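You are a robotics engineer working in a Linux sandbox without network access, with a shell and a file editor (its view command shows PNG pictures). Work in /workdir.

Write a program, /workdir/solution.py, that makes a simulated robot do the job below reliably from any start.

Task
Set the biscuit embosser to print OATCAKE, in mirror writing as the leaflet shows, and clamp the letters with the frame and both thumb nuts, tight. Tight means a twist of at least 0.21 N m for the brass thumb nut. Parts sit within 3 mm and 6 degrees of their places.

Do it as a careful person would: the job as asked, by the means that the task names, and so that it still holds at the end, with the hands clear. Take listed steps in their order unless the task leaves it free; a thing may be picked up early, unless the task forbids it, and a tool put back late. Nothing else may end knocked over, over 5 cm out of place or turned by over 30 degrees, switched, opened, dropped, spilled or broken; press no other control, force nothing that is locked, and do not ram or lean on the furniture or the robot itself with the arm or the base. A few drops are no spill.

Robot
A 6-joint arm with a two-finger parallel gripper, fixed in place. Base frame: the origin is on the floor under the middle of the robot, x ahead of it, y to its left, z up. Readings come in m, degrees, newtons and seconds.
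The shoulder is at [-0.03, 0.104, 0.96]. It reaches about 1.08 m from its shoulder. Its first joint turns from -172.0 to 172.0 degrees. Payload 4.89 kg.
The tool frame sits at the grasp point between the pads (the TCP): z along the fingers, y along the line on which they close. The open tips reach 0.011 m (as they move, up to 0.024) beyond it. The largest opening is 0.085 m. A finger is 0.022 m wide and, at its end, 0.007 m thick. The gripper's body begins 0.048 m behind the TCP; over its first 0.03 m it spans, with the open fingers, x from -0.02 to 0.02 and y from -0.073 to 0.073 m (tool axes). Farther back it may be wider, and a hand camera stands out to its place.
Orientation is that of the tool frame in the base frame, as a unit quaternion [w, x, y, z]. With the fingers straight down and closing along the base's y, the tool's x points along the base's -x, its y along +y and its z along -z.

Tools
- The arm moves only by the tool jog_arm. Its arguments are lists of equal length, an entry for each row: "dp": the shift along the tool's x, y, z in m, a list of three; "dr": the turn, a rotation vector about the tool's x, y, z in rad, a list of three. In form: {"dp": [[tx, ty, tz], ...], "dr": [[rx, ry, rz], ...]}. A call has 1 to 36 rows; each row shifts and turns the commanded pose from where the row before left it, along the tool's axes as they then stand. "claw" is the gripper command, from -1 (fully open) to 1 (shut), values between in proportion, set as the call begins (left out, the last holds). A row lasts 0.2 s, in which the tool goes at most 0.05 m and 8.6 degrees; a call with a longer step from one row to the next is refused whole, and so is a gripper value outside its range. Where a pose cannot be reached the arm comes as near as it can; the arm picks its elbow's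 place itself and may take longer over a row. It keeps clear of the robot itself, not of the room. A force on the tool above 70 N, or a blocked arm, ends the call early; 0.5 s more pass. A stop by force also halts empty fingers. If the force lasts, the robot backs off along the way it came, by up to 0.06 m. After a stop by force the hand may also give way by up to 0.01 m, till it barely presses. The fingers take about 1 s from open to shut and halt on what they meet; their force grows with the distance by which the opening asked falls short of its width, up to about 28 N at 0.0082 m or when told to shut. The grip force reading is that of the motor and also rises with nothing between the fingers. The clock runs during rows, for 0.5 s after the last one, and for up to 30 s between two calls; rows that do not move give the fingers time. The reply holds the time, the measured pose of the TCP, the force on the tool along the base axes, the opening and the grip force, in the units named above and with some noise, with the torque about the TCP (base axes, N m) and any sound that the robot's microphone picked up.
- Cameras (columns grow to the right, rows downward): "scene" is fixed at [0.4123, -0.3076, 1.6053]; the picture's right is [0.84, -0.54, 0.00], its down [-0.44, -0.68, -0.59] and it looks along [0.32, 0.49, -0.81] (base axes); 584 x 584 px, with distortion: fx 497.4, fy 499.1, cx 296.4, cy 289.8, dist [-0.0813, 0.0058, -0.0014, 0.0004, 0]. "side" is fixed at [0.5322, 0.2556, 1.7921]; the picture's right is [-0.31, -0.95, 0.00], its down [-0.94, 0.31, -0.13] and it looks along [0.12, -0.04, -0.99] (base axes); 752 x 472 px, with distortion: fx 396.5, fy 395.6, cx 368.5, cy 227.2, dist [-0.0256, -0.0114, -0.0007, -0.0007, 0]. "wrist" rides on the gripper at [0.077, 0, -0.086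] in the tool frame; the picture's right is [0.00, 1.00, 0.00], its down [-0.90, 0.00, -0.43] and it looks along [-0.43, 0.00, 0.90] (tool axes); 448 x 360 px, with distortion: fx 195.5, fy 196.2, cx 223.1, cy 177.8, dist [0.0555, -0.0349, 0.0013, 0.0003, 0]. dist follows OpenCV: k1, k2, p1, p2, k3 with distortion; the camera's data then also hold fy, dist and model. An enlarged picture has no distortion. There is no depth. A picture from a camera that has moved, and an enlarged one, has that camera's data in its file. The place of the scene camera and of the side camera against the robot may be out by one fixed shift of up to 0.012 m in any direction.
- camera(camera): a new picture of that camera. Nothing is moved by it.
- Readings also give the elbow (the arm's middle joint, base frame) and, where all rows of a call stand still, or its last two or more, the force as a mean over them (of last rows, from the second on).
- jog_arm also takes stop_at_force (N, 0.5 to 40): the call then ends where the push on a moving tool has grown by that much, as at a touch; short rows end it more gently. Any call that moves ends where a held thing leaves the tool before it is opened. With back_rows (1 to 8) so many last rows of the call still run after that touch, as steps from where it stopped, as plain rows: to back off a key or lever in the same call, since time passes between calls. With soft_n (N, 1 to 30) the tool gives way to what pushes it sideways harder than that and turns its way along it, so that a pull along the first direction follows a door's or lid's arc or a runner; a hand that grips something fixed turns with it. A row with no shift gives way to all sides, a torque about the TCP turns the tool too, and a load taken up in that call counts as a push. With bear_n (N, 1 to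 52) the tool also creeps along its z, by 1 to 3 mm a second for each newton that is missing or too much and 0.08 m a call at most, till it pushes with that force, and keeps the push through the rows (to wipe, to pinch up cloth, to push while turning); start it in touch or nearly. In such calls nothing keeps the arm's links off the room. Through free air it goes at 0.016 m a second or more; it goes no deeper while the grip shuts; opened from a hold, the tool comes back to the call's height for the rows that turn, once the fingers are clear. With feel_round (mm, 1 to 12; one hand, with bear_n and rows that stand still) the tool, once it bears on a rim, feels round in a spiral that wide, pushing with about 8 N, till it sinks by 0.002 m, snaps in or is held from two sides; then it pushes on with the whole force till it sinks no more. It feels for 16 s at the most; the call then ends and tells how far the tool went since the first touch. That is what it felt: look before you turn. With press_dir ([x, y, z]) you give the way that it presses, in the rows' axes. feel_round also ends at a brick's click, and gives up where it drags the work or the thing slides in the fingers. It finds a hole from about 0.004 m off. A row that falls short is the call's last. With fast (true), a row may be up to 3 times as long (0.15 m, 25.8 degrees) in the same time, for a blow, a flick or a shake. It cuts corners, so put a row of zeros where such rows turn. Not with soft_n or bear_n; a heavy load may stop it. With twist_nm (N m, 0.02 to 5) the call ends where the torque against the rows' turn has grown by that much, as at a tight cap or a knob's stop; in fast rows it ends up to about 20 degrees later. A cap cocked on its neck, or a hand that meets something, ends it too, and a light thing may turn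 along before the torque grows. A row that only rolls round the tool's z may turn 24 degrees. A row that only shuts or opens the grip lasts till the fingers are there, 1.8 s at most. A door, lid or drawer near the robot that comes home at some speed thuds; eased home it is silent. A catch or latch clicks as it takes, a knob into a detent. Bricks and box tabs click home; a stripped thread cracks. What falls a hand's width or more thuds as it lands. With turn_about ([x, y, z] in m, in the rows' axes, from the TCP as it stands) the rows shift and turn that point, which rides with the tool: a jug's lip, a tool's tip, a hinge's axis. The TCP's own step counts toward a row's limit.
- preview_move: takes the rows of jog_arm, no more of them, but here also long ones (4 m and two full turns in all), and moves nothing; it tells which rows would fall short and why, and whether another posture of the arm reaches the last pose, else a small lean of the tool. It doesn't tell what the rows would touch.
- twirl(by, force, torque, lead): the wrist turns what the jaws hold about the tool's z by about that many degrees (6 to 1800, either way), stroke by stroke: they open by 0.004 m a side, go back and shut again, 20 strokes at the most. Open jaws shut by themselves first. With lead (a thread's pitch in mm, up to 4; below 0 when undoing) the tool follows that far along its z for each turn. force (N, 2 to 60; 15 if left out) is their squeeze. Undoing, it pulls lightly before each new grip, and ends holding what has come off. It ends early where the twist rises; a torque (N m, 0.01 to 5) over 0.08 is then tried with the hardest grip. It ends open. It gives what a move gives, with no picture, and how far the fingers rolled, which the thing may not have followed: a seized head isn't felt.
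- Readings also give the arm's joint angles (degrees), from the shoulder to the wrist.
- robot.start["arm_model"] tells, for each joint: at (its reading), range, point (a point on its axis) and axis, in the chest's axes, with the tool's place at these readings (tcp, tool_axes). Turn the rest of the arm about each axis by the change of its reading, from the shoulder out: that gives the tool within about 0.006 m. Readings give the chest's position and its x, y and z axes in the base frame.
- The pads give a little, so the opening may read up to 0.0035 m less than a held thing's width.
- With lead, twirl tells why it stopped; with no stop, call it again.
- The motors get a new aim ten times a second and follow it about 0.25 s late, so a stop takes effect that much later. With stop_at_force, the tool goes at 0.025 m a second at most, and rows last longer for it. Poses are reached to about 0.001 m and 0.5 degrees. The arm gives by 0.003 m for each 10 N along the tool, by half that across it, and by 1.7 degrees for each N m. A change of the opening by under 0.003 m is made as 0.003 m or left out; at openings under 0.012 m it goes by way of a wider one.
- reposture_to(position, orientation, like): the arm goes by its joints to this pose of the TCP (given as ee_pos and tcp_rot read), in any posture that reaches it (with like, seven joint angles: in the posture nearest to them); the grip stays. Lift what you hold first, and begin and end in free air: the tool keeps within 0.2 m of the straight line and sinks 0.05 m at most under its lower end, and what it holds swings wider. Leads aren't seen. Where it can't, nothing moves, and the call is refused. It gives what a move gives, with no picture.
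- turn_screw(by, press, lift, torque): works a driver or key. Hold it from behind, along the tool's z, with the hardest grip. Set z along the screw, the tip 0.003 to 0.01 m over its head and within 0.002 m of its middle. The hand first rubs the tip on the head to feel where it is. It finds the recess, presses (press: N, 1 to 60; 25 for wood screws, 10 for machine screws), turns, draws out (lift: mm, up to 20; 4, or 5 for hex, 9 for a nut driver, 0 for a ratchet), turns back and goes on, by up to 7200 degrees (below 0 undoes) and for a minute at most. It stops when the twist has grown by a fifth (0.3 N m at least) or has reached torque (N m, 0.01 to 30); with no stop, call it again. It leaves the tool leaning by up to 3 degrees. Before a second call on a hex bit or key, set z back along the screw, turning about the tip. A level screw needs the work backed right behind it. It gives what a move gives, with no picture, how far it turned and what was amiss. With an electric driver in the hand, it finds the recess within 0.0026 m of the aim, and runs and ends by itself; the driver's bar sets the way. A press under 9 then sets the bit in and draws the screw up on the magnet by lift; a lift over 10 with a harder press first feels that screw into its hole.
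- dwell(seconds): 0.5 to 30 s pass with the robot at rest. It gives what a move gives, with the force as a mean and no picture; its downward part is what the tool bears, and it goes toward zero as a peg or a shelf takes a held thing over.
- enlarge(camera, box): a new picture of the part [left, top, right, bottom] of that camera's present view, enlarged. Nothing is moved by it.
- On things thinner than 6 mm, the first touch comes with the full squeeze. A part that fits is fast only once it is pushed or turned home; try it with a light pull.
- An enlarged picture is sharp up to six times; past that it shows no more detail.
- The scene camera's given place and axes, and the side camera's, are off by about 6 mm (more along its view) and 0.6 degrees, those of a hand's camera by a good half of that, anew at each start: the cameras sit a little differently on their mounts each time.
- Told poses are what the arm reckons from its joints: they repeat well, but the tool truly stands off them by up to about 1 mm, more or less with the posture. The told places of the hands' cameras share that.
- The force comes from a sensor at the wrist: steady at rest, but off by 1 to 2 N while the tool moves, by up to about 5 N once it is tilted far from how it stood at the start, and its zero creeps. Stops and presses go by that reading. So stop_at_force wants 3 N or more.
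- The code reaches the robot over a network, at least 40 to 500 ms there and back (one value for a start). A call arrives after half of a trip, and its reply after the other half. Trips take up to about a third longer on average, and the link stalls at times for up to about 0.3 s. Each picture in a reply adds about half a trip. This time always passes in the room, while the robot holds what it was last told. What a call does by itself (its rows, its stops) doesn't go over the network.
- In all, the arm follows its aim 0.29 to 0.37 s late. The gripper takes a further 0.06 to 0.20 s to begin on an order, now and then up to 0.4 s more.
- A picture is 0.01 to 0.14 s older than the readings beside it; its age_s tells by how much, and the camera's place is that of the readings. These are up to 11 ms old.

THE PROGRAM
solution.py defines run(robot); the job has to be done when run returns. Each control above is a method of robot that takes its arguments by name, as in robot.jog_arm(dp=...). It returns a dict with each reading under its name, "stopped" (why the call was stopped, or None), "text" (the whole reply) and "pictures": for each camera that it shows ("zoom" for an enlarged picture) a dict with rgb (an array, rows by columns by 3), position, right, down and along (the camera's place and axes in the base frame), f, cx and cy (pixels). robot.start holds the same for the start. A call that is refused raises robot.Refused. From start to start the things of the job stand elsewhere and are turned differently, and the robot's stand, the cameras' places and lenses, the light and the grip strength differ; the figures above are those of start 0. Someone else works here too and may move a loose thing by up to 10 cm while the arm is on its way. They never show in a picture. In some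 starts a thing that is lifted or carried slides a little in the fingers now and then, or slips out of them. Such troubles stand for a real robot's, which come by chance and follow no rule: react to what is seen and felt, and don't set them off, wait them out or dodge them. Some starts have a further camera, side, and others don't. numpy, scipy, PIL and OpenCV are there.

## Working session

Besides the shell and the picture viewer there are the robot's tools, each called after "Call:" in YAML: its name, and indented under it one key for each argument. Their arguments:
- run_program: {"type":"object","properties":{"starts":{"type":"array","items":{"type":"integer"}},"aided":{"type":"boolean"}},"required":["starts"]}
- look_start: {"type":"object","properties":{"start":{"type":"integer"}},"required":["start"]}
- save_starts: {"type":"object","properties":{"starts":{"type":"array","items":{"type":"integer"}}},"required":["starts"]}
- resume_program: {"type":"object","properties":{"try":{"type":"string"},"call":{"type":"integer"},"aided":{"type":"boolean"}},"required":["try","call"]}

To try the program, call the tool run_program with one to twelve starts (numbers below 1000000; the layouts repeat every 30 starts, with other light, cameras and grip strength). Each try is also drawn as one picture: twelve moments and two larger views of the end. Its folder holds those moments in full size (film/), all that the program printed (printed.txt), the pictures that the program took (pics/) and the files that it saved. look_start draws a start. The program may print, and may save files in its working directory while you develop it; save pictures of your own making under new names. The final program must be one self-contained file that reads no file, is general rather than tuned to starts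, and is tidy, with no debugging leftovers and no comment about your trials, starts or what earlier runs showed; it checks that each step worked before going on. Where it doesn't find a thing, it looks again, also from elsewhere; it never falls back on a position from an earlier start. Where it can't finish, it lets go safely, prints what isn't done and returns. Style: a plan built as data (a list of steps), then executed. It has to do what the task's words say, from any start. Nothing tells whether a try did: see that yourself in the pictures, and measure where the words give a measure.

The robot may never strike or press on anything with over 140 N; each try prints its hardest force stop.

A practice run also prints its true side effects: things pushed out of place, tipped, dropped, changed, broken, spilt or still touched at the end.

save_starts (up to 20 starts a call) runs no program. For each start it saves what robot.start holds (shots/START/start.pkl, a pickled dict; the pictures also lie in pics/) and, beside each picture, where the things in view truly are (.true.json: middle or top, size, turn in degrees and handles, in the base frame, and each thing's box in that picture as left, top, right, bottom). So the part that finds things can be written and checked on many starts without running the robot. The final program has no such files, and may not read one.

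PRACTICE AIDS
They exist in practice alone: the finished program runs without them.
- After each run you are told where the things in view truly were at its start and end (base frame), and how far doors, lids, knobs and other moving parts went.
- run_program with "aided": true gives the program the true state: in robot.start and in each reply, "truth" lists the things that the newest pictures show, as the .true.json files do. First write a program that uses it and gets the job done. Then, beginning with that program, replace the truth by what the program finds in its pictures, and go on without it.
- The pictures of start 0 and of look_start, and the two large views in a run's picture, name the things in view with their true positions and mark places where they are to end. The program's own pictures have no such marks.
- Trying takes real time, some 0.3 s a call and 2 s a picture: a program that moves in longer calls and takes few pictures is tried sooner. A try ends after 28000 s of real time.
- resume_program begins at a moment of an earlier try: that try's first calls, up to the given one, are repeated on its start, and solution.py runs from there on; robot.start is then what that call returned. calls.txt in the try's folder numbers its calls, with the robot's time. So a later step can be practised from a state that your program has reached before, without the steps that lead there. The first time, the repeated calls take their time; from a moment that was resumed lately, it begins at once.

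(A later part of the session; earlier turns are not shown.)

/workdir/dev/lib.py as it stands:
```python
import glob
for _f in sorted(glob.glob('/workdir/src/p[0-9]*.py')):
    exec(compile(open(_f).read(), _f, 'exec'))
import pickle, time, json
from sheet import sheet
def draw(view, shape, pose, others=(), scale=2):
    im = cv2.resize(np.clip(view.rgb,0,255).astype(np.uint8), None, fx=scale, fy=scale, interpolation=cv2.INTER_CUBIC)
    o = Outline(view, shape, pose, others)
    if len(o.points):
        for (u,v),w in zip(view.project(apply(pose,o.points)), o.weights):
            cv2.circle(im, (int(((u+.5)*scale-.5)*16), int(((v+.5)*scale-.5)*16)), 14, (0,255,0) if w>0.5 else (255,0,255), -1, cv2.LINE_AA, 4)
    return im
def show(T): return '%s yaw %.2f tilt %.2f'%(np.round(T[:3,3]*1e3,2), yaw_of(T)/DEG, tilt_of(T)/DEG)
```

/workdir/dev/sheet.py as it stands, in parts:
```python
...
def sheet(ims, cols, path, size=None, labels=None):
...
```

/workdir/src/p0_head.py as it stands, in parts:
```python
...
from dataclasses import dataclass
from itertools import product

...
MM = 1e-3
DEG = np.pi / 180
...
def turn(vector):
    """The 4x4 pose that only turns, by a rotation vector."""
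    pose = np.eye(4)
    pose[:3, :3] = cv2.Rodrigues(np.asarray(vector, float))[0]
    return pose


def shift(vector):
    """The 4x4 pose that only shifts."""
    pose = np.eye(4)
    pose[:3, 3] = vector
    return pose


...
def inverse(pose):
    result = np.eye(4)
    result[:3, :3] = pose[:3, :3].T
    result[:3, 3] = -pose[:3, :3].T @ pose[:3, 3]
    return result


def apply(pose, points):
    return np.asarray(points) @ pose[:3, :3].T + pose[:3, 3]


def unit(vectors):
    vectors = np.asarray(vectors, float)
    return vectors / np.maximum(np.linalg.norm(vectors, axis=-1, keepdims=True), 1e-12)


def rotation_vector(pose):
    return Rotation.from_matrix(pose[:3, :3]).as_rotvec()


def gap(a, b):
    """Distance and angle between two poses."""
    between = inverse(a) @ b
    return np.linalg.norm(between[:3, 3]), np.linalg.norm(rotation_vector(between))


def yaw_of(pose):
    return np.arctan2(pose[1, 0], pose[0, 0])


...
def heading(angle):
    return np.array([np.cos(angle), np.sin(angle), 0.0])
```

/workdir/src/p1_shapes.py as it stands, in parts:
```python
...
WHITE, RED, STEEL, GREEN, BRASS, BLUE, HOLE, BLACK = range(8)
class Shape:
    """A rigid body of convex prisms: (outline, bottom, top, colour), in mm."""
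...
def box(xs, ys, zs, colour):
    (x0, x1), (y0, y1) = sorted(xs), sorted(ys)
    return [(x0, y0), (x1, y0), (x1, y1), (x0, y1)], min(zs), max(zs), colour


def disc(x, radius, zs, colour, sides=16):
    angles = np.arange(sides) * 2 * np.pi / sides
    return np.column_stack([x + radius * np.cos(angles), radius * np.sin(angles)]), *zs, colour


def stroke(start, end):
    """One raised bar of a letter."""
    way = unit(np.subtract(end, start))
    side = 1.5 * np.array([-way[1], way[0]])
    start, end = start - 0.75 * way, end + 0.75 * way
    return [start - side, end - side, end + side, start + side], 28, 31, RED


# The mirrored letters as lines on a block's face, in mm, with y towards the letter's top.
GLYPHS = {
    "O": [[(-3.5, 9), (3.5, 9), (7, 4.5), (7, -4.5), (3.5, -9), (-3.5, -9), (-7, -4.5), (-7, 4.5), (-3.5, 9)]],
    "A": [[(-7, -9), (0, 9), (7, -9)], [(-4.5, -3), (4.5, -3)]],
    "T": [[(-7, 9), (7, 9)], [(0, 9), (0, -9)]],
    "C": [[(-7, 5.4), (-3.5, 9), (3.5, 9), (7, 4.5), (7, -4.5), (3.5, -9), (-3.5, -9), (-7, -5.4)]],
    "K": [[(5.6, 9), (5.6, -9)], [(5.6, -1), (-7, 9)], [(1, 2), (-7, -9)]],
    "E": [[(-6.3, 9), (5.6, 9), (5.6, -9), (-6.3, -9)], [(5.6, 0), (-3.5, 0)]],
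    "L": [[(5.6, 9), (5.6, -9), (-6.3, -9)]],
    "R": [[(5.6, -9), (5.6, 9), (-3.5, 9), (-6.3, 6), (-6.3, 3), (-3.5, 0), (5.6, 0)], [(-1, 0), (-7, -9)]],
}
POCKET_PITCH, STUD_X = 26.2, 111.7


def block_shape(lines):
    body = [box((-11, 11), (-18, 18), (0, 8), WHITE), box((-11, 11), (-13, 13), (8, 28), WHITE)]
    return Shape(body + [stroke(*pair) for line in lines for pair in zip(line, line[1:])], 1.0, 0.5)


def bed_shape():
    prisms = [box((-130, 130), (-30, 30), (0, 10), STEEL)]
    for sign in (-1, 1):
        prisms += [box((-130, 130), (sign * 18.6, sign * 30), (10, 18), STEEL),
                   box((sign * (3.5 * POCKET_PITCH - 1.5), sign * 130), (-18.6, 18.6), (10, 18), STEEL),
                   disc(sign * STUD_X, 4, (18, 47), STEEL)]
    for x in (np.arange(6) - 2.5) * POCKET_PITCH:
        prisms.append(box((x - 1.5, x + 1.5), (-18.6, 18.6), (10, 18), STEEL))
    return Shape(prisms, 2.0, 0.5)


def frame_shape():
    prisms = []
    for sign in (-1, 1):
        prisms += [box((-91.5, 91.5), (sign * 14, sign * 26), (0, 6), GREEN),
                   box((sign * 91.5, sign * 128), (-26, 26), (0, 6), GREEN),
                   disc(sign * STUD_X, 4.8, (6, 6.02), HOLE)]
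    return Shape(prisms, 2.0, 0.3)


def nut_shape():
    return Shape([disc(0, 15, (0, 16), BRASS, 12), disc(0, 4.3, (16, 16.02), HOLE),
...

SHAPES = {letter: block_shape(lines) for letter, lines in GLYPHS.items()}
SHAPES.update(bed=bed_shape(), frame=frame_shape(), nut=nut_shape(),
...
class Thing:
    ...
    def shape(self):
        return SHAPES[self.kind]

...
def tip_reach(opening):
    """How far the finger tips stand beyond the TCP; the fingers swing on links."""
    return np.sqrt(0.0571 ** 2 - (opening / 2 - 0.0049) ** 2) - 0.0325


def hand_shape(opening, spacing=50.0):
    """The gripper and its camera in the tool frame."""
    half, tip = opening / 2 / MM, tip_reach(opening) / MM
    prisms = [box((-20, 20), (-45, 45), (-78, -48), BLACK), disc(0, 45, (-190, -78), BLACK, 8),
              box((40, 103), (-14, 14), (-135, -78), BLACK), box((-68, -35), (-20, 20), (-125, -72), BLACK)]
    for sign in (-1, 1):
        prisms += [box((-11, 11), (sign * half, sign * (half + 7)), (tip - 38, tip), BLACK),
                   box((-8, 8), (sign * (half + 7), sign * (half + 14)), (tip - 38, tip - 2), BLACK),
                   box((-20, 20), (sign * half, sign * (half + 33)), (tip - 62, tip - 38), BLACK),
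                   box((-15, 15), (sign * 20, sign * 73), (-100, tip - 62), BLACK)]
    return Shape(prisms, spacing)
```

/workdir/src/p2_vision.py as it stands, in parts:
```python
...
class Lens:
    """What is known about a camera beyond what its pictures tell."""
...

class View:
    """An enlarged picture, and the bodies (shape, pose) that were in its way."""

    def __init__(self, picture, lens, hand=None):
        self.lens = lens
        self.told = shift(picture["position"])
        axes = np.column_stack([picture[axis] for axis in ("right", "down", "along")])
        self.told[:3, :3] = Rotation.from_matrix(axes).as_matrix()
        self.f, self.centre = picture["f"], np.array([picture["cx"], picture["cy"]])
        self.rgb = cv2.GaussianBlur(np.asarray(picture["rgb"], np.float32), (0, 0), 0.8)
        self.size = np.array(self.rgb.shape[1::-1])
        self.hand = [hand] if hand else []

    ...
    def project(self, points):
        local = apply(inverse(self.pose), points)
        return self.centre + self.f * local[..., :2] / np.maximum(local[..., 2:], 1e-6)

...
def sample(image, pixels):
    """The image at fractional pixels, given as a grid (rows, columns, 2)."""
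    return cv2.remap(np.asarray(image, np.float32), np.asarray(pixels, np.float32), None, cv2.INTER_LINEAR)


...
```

```bash
cd /workdir; python3 - <<'E'
import re
s=open('src/p1_shapes.py').read()
a=s.index('# The mirrored letters'); b=s.index('SHAPES = {letter')
new='''# The mirrored letters as lines on a block's face, in mm, with y towards the letter's top.
GLYPHS = {
    "O": [[(-3.1, 9.1), (3.1, 9.1), (6.9, 4.5), (6.9, -4.5), (3.1, -9.1), (-3.1, -9.1), (-6.9, -4.5),
           (-6.9, 4.5), (-3.1, 9.1)]],
    "A": [[(-6.9, -9.1), (0, 9.1), (6.9, -9.1)], [(-4.4, -3.2), (4.4, -3.2)]],
    "T": [[(-7, 9.1), (7, 9.1)], [(0, 9.1), (0, -9.1)]],
    "C": [[(-6.9, 5.2), (-3.3, 9.1), (3.3, 9.1), (6.9, 4.5), (6.9, -4.5), (3.3, -9.1), (-3.3, -9.1),
           (-6.9, -5.2)]],
    "K": [[(6.2, 9.1), (6.2, -9.1)], [(6.2, -1.5), (-6.3, 9.1)], [(1.7, 2.8), (-6.9, -9.1)]],
    "E": [[(-6.3, 9.1), (6.2, 9.1), (6.2, -9.1), (-6.3, -9.1)], [(6.2, 0), (-3.6, 0)]],
    "L": [[(5.5, 9.1), (5.5, -9.1), (-6.3, -9.1)]],
    "R": [[(6.2, -9.1), (6.2, 9.1), (-3.5, 9.1), (-6.2, 6.2), (-6.2, 2.3), (-3.6, 0), (6.2, 0)],
          [(-0.4, 0), (-6.6, -9.1)]],
}
POCKET_PITCH, POCKET_FLOOR, POCKET_RIM = 26.0, 12.0, 20.0
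STUD_X, STUD_TOP, FRAME_THICKNESS, NUT_HEIGHT, BLOCK_HEIGHT = 112.0, 48.0, 6.0, 16.0, 31.0


def block_shape(lines):
    body = [box((-11, 11), (-18, 18), (0, 10), WHITE), box((-11, 11), (-13, 13), (10, 28), WHITE)]
    return Shape(body + [stroke(*pair) for line in lines for pair in zip(line, line[1:])], 1.0, 0.5)


def bed_shape():
    walls = POCKET_FLOOR, POCKET_RIM
    prisms = [box((-130, 130), (-30, 30), (0, POCKET_FLOOR), STEEL)]
    for sign in (-1, 1):
        prisms += [box((-130, 130), (sign * 18.8, sign * 30), walls, STEEL),
                   box((sign * 89.6, sign * 130), (-18.8, 18.8), walls, STEEL),
                   disc(sign * STUD_X, 4, (POCKET_RIM, STUD_TOP), STEEL)]
    for x in (np.arange(6) - 2.5) * POCKET_PITCH:
        prisms.append(box((x - 1.4, x + 1.4), (-18.8, 18.8), walls, STEEL))
    return Shape(prisms, 2.0, 0.5)


def frame_shape():
    prisms = []
    for sign in (-1, 1):
        prisms += [box((-92, 92), (sign * 14, sign * 26), (0, FRAME_THICKNESS), GREEN),
                   box((sign * 92, sign * 128), (-26, 26), (0, FRAME_THICKNESS), GREEN),
                   disc(sign * STUD_X, 5, (FRAME_THICKNESS, FRAME_THICKNESS + 0.02), HOLE)]
    return Shape(prisms, 2.0, 0.3)


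def nut_shape():
    return Shape([disc(0, 15, (5, NUT_HEIGHT), BRASS, 12), disc(0, 8, (0, 5), BRASS),
                  disc(0, 4.3, (NUT_HEIGHT, NUT_HEIGHT + 0.02), HOLE), disc(0, 4.3, (-0.02, 0), HOLE)], 1.0)


'''
s=s[:a]+new+s[b:]
s=s.replace("side = 1.5 * np.array","side = 1.4 * np.array")
open('src/p1_shapes.py','w').write(s)
E
cd dev; python3 - <<'E'
from lib import *
L=pickle.load(open('../runs/006_start8/log.pkl','rb'))
for i,p in enumerate(L): print(i,p.get('tag'),p['rgb'].shape,np.round(p['position'],3),p.get('p'),round(p['f']))
import glob
for s in range(30):
    st=pickle.load(open(f'../shots/{s}/start.pkl','rb'))
    print(s, st['chest position'], st['ee_pos'], st['pictures']['scene']['position'], list(st['pictures']))
E
cat sheet.py
```

```text
0 None (358, 448, 3) [0.722 0.142 0.986] [0.7982 0.1492 0.9006] 295
1 None (584, 584, 3) [0.217 0.61  1.377] [0.7982 0.1492 0.9006] 2121
2 None (358, 448, 3) [0.722 0.142 0.986] [0.7982 0.1492 0.9006] 295
3 None (584, 584, 3) [0.217 0.61  1.377] [0.7982 0.1492 0.9006] 2121
4 None (358, 448, 3) [0.722 0.142 0.986] [0.7982 0.1492 0.9001] 295
5 None (584, 584, 3) [0.217 0.61  1.377] [0.7982 0.1492 0.9001] 2121
6 None (358, 448, 3) [0.722 0.142 0.986] [0.7982 0.1491 0.9002] 295
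7 None (584, 584, 3) [0.217 0.61  1.377] [0.7982 0.1491 0.9002] 2121
8 None (358, 448, 3) [0.722 0.142 0.986] [0.7983 0.1491 0.9003] 295
9 None (584, 584, 3) [0.217 0.61  1.377] [0.7983 0.1491 0.9003] 2121
10 None (584, 584, 3) [0.217 0.61  1.377] [0.7498 0.1993 0.9498] 1653
11 None (584, 584, 3) [0.217 0.61  1.377] [0.7499 0.1993 0.9499] 1653
12 None (584, 584, 3) [0.217 0.61  1.377] [0.7507 0.2001 0.9499] 1653
13 None (584, 584, 3) [0.217 0.61  1.377] [0.7507 0.2001 0.9499] 1653
0 [0.0002, -0.0001, 0.9602] [0.3152, 0.3973, 1.0865] [ 0.4123 -0.3076  1.6053] ['scene', 'wrist', 'side']
1 [0.0001, 0.0001, 0.96] [0.5168, -0.2312, 1.0871] [0.5238 0.743  1.4804] ['scene', 'wrist', 'side']
2 [-0.0002, -0.0001, 0.9599] [0.6215, 0.0251, 1.0196] [0.4056 0.717  1.4779] ['scene', 'wrist', 'side']
3 [0.0, -0.0001, 0.96] [0.4613, -0.3812, 1.0531] [0.3993 0.7594 1.4145] ['scene', 'wrist', 'side']
4 [0.0001, -0.0002, 0.9599] [0.5535, -0.3305, 1.0917] [ 0.597  -0.5233  1.6182] ['scene', 'wrist', 'side']
5 [-0.0001, 0.0, 0.9602] [0.5708, -0.0696, 1.0795] [0.431  0.6431 1.6327] ['scene', 'wrist', 'side']
6 [-0.0001, 0.0, 0.96] [0.5484, -0.1662, 1.0401] [0.0824 0.9832 2.2288] ['scene', 'wrist', 'side']
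7 [0.0001, 0.0001, 0.96] [0.4716, -0.1741, 0.9953] [0.5425 0.733  1.6317] ['scene', 'wrist', 'side']
8 [0.0002, -0.0, 0.9599] [0.5924, -0.0776, 1.017] [0.2167 0.6105 1.3773] ['scene', 'wrist', 'side']
9 [-0.0, -0.0001, 0.9601] [0.424, 0.4657, 1.0077] [0.6155 0.7074 1.6064] ['scene', 'wrist', 'side']
10 [-0.0, 0.0001, 0.96] [0.4176, 0.2245, 1.0216] [0.3511 0.8531 1.4064] ['scene', 'wrist', 'side']
11 [-0.0001, -0.0, 0.9601] [0.3985, 0.3194, 0.9918] [ 0.563  -0.4702  1.5692] ['scene', 'wrist', 'side']
12 [-0.0, -0.0, 0.9601] [0.562, -0.3193, 1.0285] [0.5469 0.8316 1.4572] ['scene', 'wrist', 'side']
13 [0.0, 0.0002, 0.9601] [0.3696, 0.2393, 1.0629] [ 0.5304 -0.4725  1.553 ] ['scene', 'wrist', 'side']
14 [0.0, 0.0, 0.9598] [0.3822, 0.5077, 1.0906] [0.4682 0.6806 1.6547] ['scene', 'wrist', 'side']
15 [-0.0, -0.0001, 0.9601] [0.4014, 0.2135, 1.0115] [0.2662 0.6046 1.4825] ['scene', 'wrist', 'side']
16 [-0.0001, -0.0001, 0.9601] [0.5212, -0.2581, 1.0089] [0.4015 0.7099 1.557 ] ['scene', 'wrist', 'side']
17 [0.0002, 0.0002, 0.96] [0.5296, 0.1054, 1.0675] [ 0.2949 -0.5313  1.3684] ['scene', 'wrist', 'side']
18 [0.0, 0.0001, 0.9603] [0.5511, 0.1652, 1.0032] [ 0.478  -0.458   1.5509] ['scene', 'wrist', 'side']
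19 [-0.0, -0.0002, 0.9601] [0.5478, 0.1105, 1.0049] [0.2553 0.6649 1.6421] ['scene', 'wrist', 'side']
20 [-0.0001, 0.0002, 0.9601] [0.4395, 0.305, 1.0906] [ 0.5389 -0.4043  1.5976] ['scene', 'wrist', 'side']
21 [-0.0, -0.0001, 0.96] [0.3637, 0.2412, 1.0804] [ 0.22   -0.7688  1.5405] ['scene', 'wrist', 'side']
22 [0.0002, -0.0, 0.96] [0.5281, -0.028, 0.9939] [0.3872 0.757  1.8235] ['scene', 'wrist', 'side']
23 [-0.0001, -0.0001, 0.9602] [0.6027, -0.0243, 1.0069] [0.5309 0.6237 1.621 ] ['scene', 'wrist', 'side']
24 [0.0001, -0.0001, 0.96] [0.3872, 0.2975, 1.0056] [0.5358 0.7904 1.5957] ['scene', 'wrist', 'side']
25 [0.0001, 0.0001, 0.9599] [0.5162, -0.1078, 1.0011] [0.4631 0.7238 1.4364] ['scene', 'wrist', 'side']
26 [-0.0, 0.0001, 0.9601] [0.6013, -0.1735, 1.0735] [0.3448 0.4944 1.6441] ['scene', 'wrist', 'side']
27 [0.0001, 0.0001, 0.9601] [0.4969, -0.1952, 1.0178] [0.4969 0.5998 1.5893] ['scene', 'wrist', 'side']
28 [0.0001, -0.0001, 0.96] [0.4452, 0.4212, 1.0195] [ 0.5795 -0.3138  1.5837] ['scene', 'wrist', 'side']
29 [-0.0001, -0.0002, 0.9602] [0.5611, -0.0637, 1.0434] [0.3267 0.9459 1.7991] ['scene', 'wrist', 'side']
import sys, cv2, numpy as np
def sheet(ims, cols, path, size=None, labels=None):
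    if size is None: size=(ims[0].shape[1], ims[0].shape[0])
    ims=[cv2.resize(i,size,interpolation=cv2.INTER_AREA if i.shape[1]>size[0] else cv2.INTER_CUBIC) for i in ims]
    if labels:
        for i,l in zip(ims,labels): cv2.putText(i,str(l),(4,16),0,0.55,(255,255,0),1,cv2.LINE_AA)
    while len(ims)%cols: ims.append(np.zeros_like(ims[0]))
    g=np.vstack([np.hstack(ims[i:i+cols]) for i in range(0,len(ims),cols)])
    cv2.imwrite(path,g[:,:,::-1])
```

```bash
cd /workdir/dev; cat > h1.py <<'E'
from lib import *
L=pickle.load(open('../runs/006_start8/log.pkl','rb'))
def wire(v,shape,pose,im):
    for c in shape.corners:
        n=len(c)//2; uv=v.project(apply(pose,c))
        for i in range(n):
            for a,b in ((i,(i+1)%n),(n+i,n+(i+1)%n),(i,n+i)):
                cv2.line(im,tuple((uv[a]*16).astype(int)),tuple((uv[b]*16).astype(int)),(0,255,0),1,cv2.LINE_AA,4)
    return im
if __name__=='__main__':
    ims=[]
    for i in (10,11,12,13):
        p=L[i]; v=View(p,Lens()); T=np.eye(4); T[:3,:3]=p['R']; T[:3,3]=p['p']
        g=(255*(p['rgb']/255.)**0.6).astype(np.uint8)
        ims.append(g.copy())
    sheet(ims,2,'a.png')
E
python3 h1.py
```

```text
(no output)
```

View /workdir/dev/a.png

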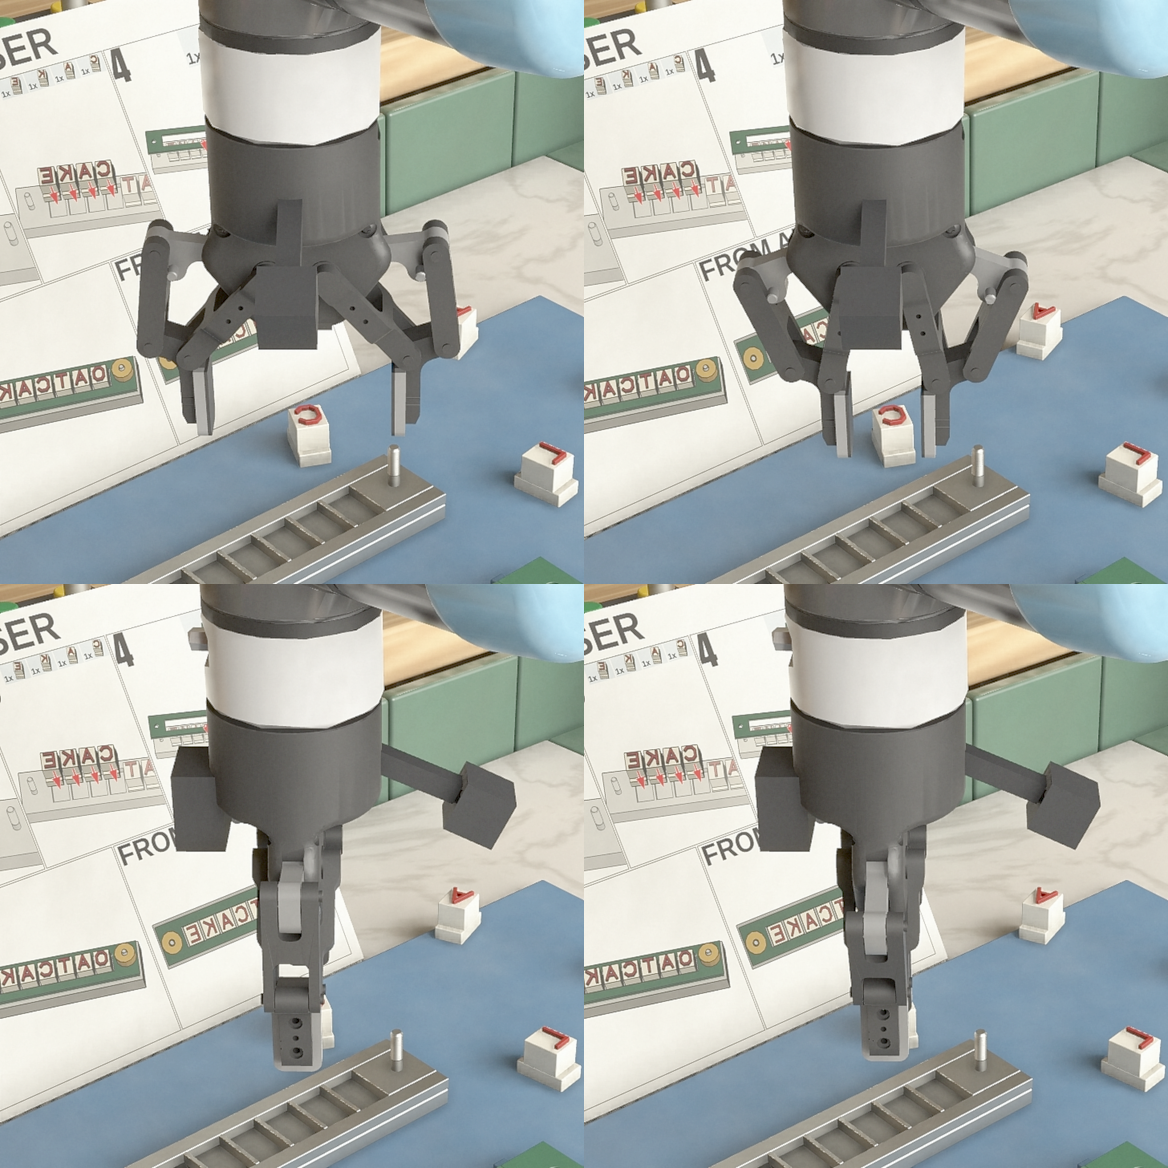

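```bash
cd /workdir/dev; cat > h2.py <<'E'
from h1 import *
ims=[]
for i,ax in ((12,0),(11,1)):
    p=L[i]; v=View(p,Lens()); T=np.eye(4); T[:3,:3]=p['R']; T[:3,3]=p['p']
    print(T[:3,:3].T@unit(T[:3,3]-v.origin))
    a=np.arange(-125,125,1/3)*MM; z=np.arange(-200,50,1/3)*MM
    A,Zz=np.meshgrid(a,z); P=np.zeros(A.shape+(3,)); P[...,ax]=A; P[...,2]=Zz
    im=sample((255*(p['rgb']/255.)**0.6),v.project(apply(T,P))).astype(np.uint8)
    for k in range(-120,125,20):
        im[::4,(k+125)*3]=(255,0,0) if k==0 else (0,255,0); cv2.putText(im,str(k),((k+125)*3,12),0,0.4,(0,0,255))
    for k in range(-200,50,20):
        im[(k+200)*3,::4]=(255,0,0) if k==0 else (0,255,0); cv2.putText(im,str(k),(0,(k+200)*3),0,0.4,(0,0,255))
    ims.append(im)
sheet(ims,2,'a.png')
E
python3 h2.py
```

```text
[-0.05910163 -0.84124263  0.53741775]
[-0.84200536  0.05134016  0.53702064]
```

View /workdir/dev/a.png

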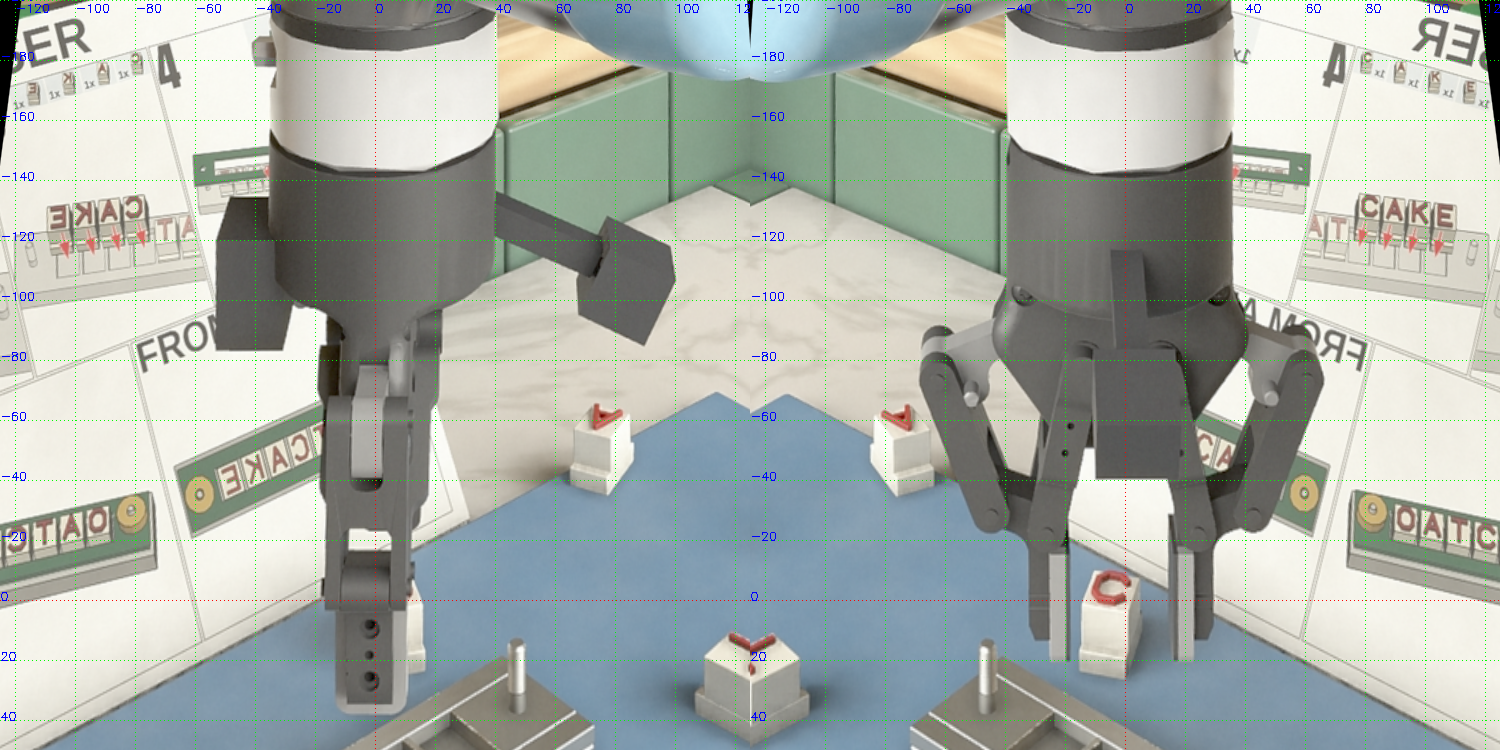

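```bash
cd /workdir; python3 - <<'E'
s=open('src/p1_shapes.py').read()
a=s.index('def hand_shape')
s=s[:a]+'''@lru_cache(maxsize=None)
def hand_shape(opening_mm):
    """The gripper and its camera in the tool frame."""
    half, tip = opening_mm / 2, tip_reach(opening_mm * MM) / MM
    prisms = [box((-20, 20), (-42, 42), (-100, -48), BLACK), disc(0, 42, (-190, -95), BLACK, 8),
              box((64, 90), (-14, 14), (-105, -80), BLACK), box((38, 101), (-14, 14), (-130, -92), BLACK),
              box((-56, -20), (-22, 22), (-130, -84), BLACK)]
    for sign in (-1, 1):
        prisms += [box((-11, 11), (sign * half, sign * (half + 7)), (tip - 38, tip), BLACK),
                   box((-8, 8), (sign * (half + 7), sign * (half + 14)), (tip - 38, tip - 2), BLACK),
                   box((-18, 18), (sign * half, sign * (half + 35)), (tip - 62, tip - 38), BLACK),
                   box((-20, 20), (sign * 20, sign * 73), (-105, tip - 62), BLACK)]
    return Shape(prisms, 5.0)


'''
open('src/p1_shapes.py','w').write(s)
s=open('src/p0_head.py').read()
s=s.replace("from itertools import product","from functools import lru_cache\nfrom itertools import product")
s=s.replace('''def yaw_of(pose):''','''def between(a, b, share):
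    """The pose that lies this share of the straight way from a to b."""
    step = inverse(a) @ b
    return a @ shift(share * step[:3, 3]) @ turn(share * rotation_vector(step))


def yaw_of(pose):''').replace('''    between = inverse(a) @ b
    return np.linalg.norm(between[:3, 3]), np.linalg.norm(rotation_vector(between))''','''    step = inverse(a) @ b
    return np.linalg.norm(step[:3, 3]), np.linalg.norm(rotation_vector(step))''')
open('src/p0_head.py','w').write(s)
s=open('src/p2_vision.py').read()
s=s.replace('''class View:
''','''def camera_pose(picture):
    pose = shift(picture["position"])
    axes = np.column_stack([picture[axis] for axis in ("right", "down", "along")])
    pose[:3, :3] = Rotation.from_matrix(axes).as_matrix()
    return pose


class View:
''').replace('''        self.lens = lens
        self.told = shift(picture["position"])
        axes = np.column_stack([picture[axis] for axis in ("right", "down", "along")])
        self.told[:3, :3] = Rotation.from_matrix(axes).as_matrix()
''','''        self.lens, self.told = lens, camera_pose(picture)
''')
open('src/p2_vision.py','w').write(s)
E
cat > src/p3_arm.py <<'E'
# ---------------------------------------------------------------- the arm

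FINGERS_DOWN = np.diag([-1.0, 1.0, -1.0, 1.0])
WIDEST = 0.085


def tool_pose(reply):
    pose = shift(reply["ee_pos"])
    pose[:3, :3] = Rotation.from_quat(np.roll(reply["tcp_rot"], -1)).as_matrix()
    return pose


class Linkage:
    """The arm's geometry: a turret, two links in an upright plane and an offset wrist."""

    def __init__(self, start):
        model = start["arm_model"]
        points, side = np.array(model["point"]) + start["chest position"], np.array(model["axis"][1])
        self.shoulder = points[0]
        self.links = [np.linalg.norm(np.cross(points[i] - points[j], side)) for i, j in ((3, 1), (4, 3))]
        self.offset = (points[5] - points[0]) @ side
        self.knuckle = (points[5] - points[6]) @ model["axis"][5]
        self.hand = (points[6] - points[5]) @ model["axis"][6] + np.linalg.norm(
            np.add(model["tcp"], start["chest position"]) - points[6])
        self.roll_limit = (model["range"][6][1] - 6) * DEG

    def solve(self, pose):
        """The turret's angle, the last joint's angle, the reach to spare and the wrist's three centres."""
        last = apply(pose, -self.hand * Z)
        out = last - self.shoulder
        turret = np.arctan2(out[1], out[0]) - np.arcsin(self.offset / max(np.hypot(*out[:2]), self.offset))
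        side = heading(turret + np.pi / 2)
        axis = unit(np.cross(side, pose[:3, 2]))
        middle = last + self.knuckle * axis
        first = middle - self.offset * side
        roll = np.arctan2(np.cross(axis, pose[:3, 0]) @ pose[:3, 2], axis @ pose[:3, 0])
        return turret, roll, sum(self.links) - np.linalg.norm(first - self.shoulder), np.array([first, middle, last])

    def reaches(self, pose, spare=0.006, roll_spare=0.0):
        _, roll, left, _ = self.solve(pose)
        return left > spare and abs(roll) < self.roll_limit - roll_spare

    def split(self, pose):
        """A tool orientation as a lean (rotation vector) and a yaw that the last joint can unwind to."""
        lean = np.cross(-Z, pose[:3, 2])
        lean = unit(lean) * np.arctan2(np.linalg.norm(lean), -pose[2, 2])
        yaw = yaw_of(turn(-lean) @ pose @ FINGERS_DOWN)
        turret, roll, _, _ = self.solve(pose)
        return lean, yaw + 2 * np.pi * np.round((turret - roll - yaw) / (2 * np.pi))

    def swing(self, start, end, share):
        """A pose on the way from start to end that keeps within the last joint's range."""
        (lean_a, yaw_a), (lean_b, yaw_b) = self.split(start), self.split(end)
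        return (shift(start[:3, 3] + share * (end[:3, 3] - start[:3, 3])) @ turn(lean_a + share * (lean_b - lean_a))
                @ turn(Z * (yaw_a + share * (yaw_b - yaw_a))) @ FINGERS_DOWN)


class Arm:
    """Turns poses into rows of jog_arm and takes the wrist camera's pictures."""

    def __init__(self, robot):
        self.robot, self.linkage, self.lens = robot, Linkage(robot.start), Lens()
        self.read(robot.start)
        self.aim = self.pose
        picture = robot.start["pictures"]["wrist"]
        self.camera = inverse(self.pose) @ camera_pose(picture)
        self.f, self.centre = picture["f"], np.array([picture["cx"], picture["cy"]])
        self.picture_size = np.array(picture["rgb"].shape[1::-1])

    def read(self, reply):
        self.pose, self.opening = tool_pose(reply), reply["gripper_width"]
        self.force, self.torque = np.array(reply["wrist_force"]), np.array(reply["ft_torque"])
        return reply

    def rows(self, steps, **options):
        """Runs rows given as relative poses; returns why they ended early, if they did."""
        for first in range(0, len(steps), 36):
            chunk = steps[first:first + 36]
            reply = self.read(self.robot.jog_arm(dp=[step[:3, 3].tolist() for step in chunk],
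                                                 dr=[rotation_vector(step).tolist() for step in chunk], **options))
            if reply["stopped"]:
                self.aim = self.pose
                return reply["stopped"]
            for step in chunk:
                self.aim = self.aim @ step
        return None

    def move(self, *poses, stride=0.04, rest=0, **options):
        """Goes through the poses in straight lines, then rests for some rows."""
        way = [self.aim]
        for pose in poses:
            start = way[-1]
            distance, angle = gap(start, pose)
            count = int(max(distance / stride, angle / (8 * DEG))) + 1
            way += [between(start, pose, (i + 1) / count) for i in range(count)]
        return self.rows([inverse(a) @ b for a, b in zip(way, way[1:])] + [np.eye(4)] * rest, **options)

    def settle_at(self, pose, within=0.25 * MM, tries=4):
        """Corrects the aim in free air until the readings agree with the pose."""
        for _ in range(tries):
            distance, angle = gap(self.pose, pose)
            if distance < within and angle < 0.3 * DEG:
                return
            self.move(self.aim @ inverse(self.pose) @ pose, stride=0.01, rest=2)

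    def set_opening(self, opening):
        self.rows([np.eye(4)] * 2, claw=claw_for(opening))

    def look(self, points=None):
        """An enlarged picture of the points, or else of all that the wrist camera sees."""
        low, size = np.zeros(2), self.picture_size
        if points is not None:
            local = apply(inverse(self.pose @ self.camera @ self.lens.mount), points)
            pixels = np.clip(self.centre + self.f * local[:, :2] / np.maximum(local[:, 2:], 0.01), 0, size)
            span = size * np.clip((np.ptp(pixels, axis=0) / size).max(), 1 / 6, 1)
            low, size = np.clip((pixels.min(0) + pixels.max(0) - span) / 2, 0, size - span), span
        reply = self.robot.enlarge(camera="wrist", box=[int(round(edge)) for edge in (*low, *(low + size))])
        return View(reply["pictures"]["zoom"], self.lens, (hand_shape(round(self.opening / MM)), self.pose))

    def viewpoint(self, point, yaw, distance, slant=0.0, aside=0.0):
        """The tool pose whose camera looks at the point, slanting this much more than the tool does."""
        tool = turn(Z * yaw) @ FINGERS_DOWN @ turn(-Y * slant)
        camera = tool @ self.camera
        ray = unit(camera[:3, 2] + aside * camera[:3, 0])
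        return shift(point - distance * ray - camera[:3, 3]) @ tool


def claw_for(opening):
    return float(np.clip(1 - 2 * opening / WIDEST, -1, 1))


E
cd dev; python3 - <<'E'
from lib import *
for s in (0,1,5,14):
    st=pickle.load(open(f'../shots/{s}/start.pkl','rb'))
    class R: start=st
    a=Arm(R); k=a.linkage
    print(k.links,k.offset,k.knuckle,k.hand,k.shoulder, st['joint angles'])
    t,r,l,c=k.solve(a.pose); print(t/DEG,r/DEG,l,k.split(a.pose))
    print(np.round(a.camera,4))
T=a.viewpoint(np.array([.8,0,.75]),0,0.2,0.3); print(np.round(T,3))
E
cat ../runs/007_start19/calls.txt | head -20
```

```text
[np.float64(0.4250574049967294), np.float64(0.39200378553885906)] 0.13401864 0.10007073999999999 0.24206733521126322 [ 6.020e-02 -1.000e-04  9.602e-01] [40.8, -4.7, 0.0, 102.8, 98.1, 90.0, 40.8]
40.82391160674943 40.82391160674942 0.30707732516397845 (array([ 0., -0.,  0.]), np.float64(0.0))
[[-2.000e-04 -9.024e-01 -4.309e-01  7.700e-02]
 [ 1.000e+00  5.000e-04 -1.500e-03 -6.000e-04]
 [ 1.500e-03 -4.309e-01  9.024e-01 -8.550e-02]
 [ 0.000e+00  0.000e+00  0.000e+00  1.000e+00]]
[np.float64(0.4250284779863505), np.float64(0.39204440441390054)] 0.13397274 0.09999868 0.24201626084500058 [6.01e-02 1.00e-04 9.60e-01] [-42.0, 0.8, 0.0, 97.4, 98.3, 90.0, -42.0]
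-41.98961456630031 -41.989671546038636 0.27737101567424305 (array([-0.002, -0.   ,  0.   ]), np.float64(0.0))
[[ 8.000e-04 -9.017e-01 -4.324e-01  7.700e-02]
 [ 1.000e+00  4.000e-04  1.000e-03 -1.400e-03]
 [-8.000e-04 -4.324e-01  9.017e-01 -8.560e-02]
 [ 0.000e+00  0.000e+00  0.000e+00  1.000e+00]]
[np.float64(0.42501305305345877), np.float64(0.3920469208129543)] 0.13401272 0.0999075 0.24212099593233302 [0.0599 0.     0.9602] [-22.8, 1.4, 0.0, 97.9, 99.4, 90.0, -22.8]
-22.84380610365569 -22.843765106164042 0.27994366919819225 (array([ 0.   , -0.002,  0.   ]), np.float64(0.0))
[[-9.000e-04 -9.031e-01 -4.295e-01  7.780e-02]
 [ 1.000e+00 -8.000e-04 -4.000e-04 -5.000e-04]
 [ 1.000e-04 -4.295e-01  9.031e-01 -8.550e-02]
 [ 0.000e+00  0.000e+00  0.000e+00  1.000e+00]]
[np.float64(0.4250401219901858), np.float64(0.392016872963085)] 0.13399509999999995 0.09996546 0.24202088605622885 [0.06   0.     0.9598] [44.7, 13.1, 0.0, 83.0, 96.1, 89.9, 44.8]
44.65693562127167 44.77152599904401 0.2044725012145162 (array([ 0.002002,  0.001998, -0.      ]), np.float64(-0.001999999333333727))
[[-4.000e-04 -9.020e-01 -4.317e-01  7.610e-02]
 [ 1.000e+00 -4.000e-04 -0.000e+00  1.000e-03]
 [-2.000e-04 -4.317e-01  9.020e-01 -8.520e-02]
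 [ 0.000e+00  0.000e+00  0.000e+00  1.000e+00]]
[[-0.955  0.     0.296  0.762]
 [ 0.     1.     0.    -0.001]
 [-0.296  0.    -0.955  0.838]
 [ 0.     0.     0.     1.   ]]
1 1.7 s jog_arm
2 2.5 s jog_arm
3 4.6 s jog_arm
4 5.8 s dwell
5 5.8 s enlarge
6 7.4 s jog_arm
7 8.5 s dwell
8 8.6 s enlarge
9 11.7 s jog_arm
10 12.8 s dwell
11 12.9 s enlarge
12 14.2 s jog_arm
13 15.4 s dwell
14 15.4 s enlarge
15 18.6 s jog_arm
16 21.6 s jog_arm
17 22.8 s dwell
18 22.9 s enlarge
19 24.2 s jog_arm
20 25.3 s dwell
```

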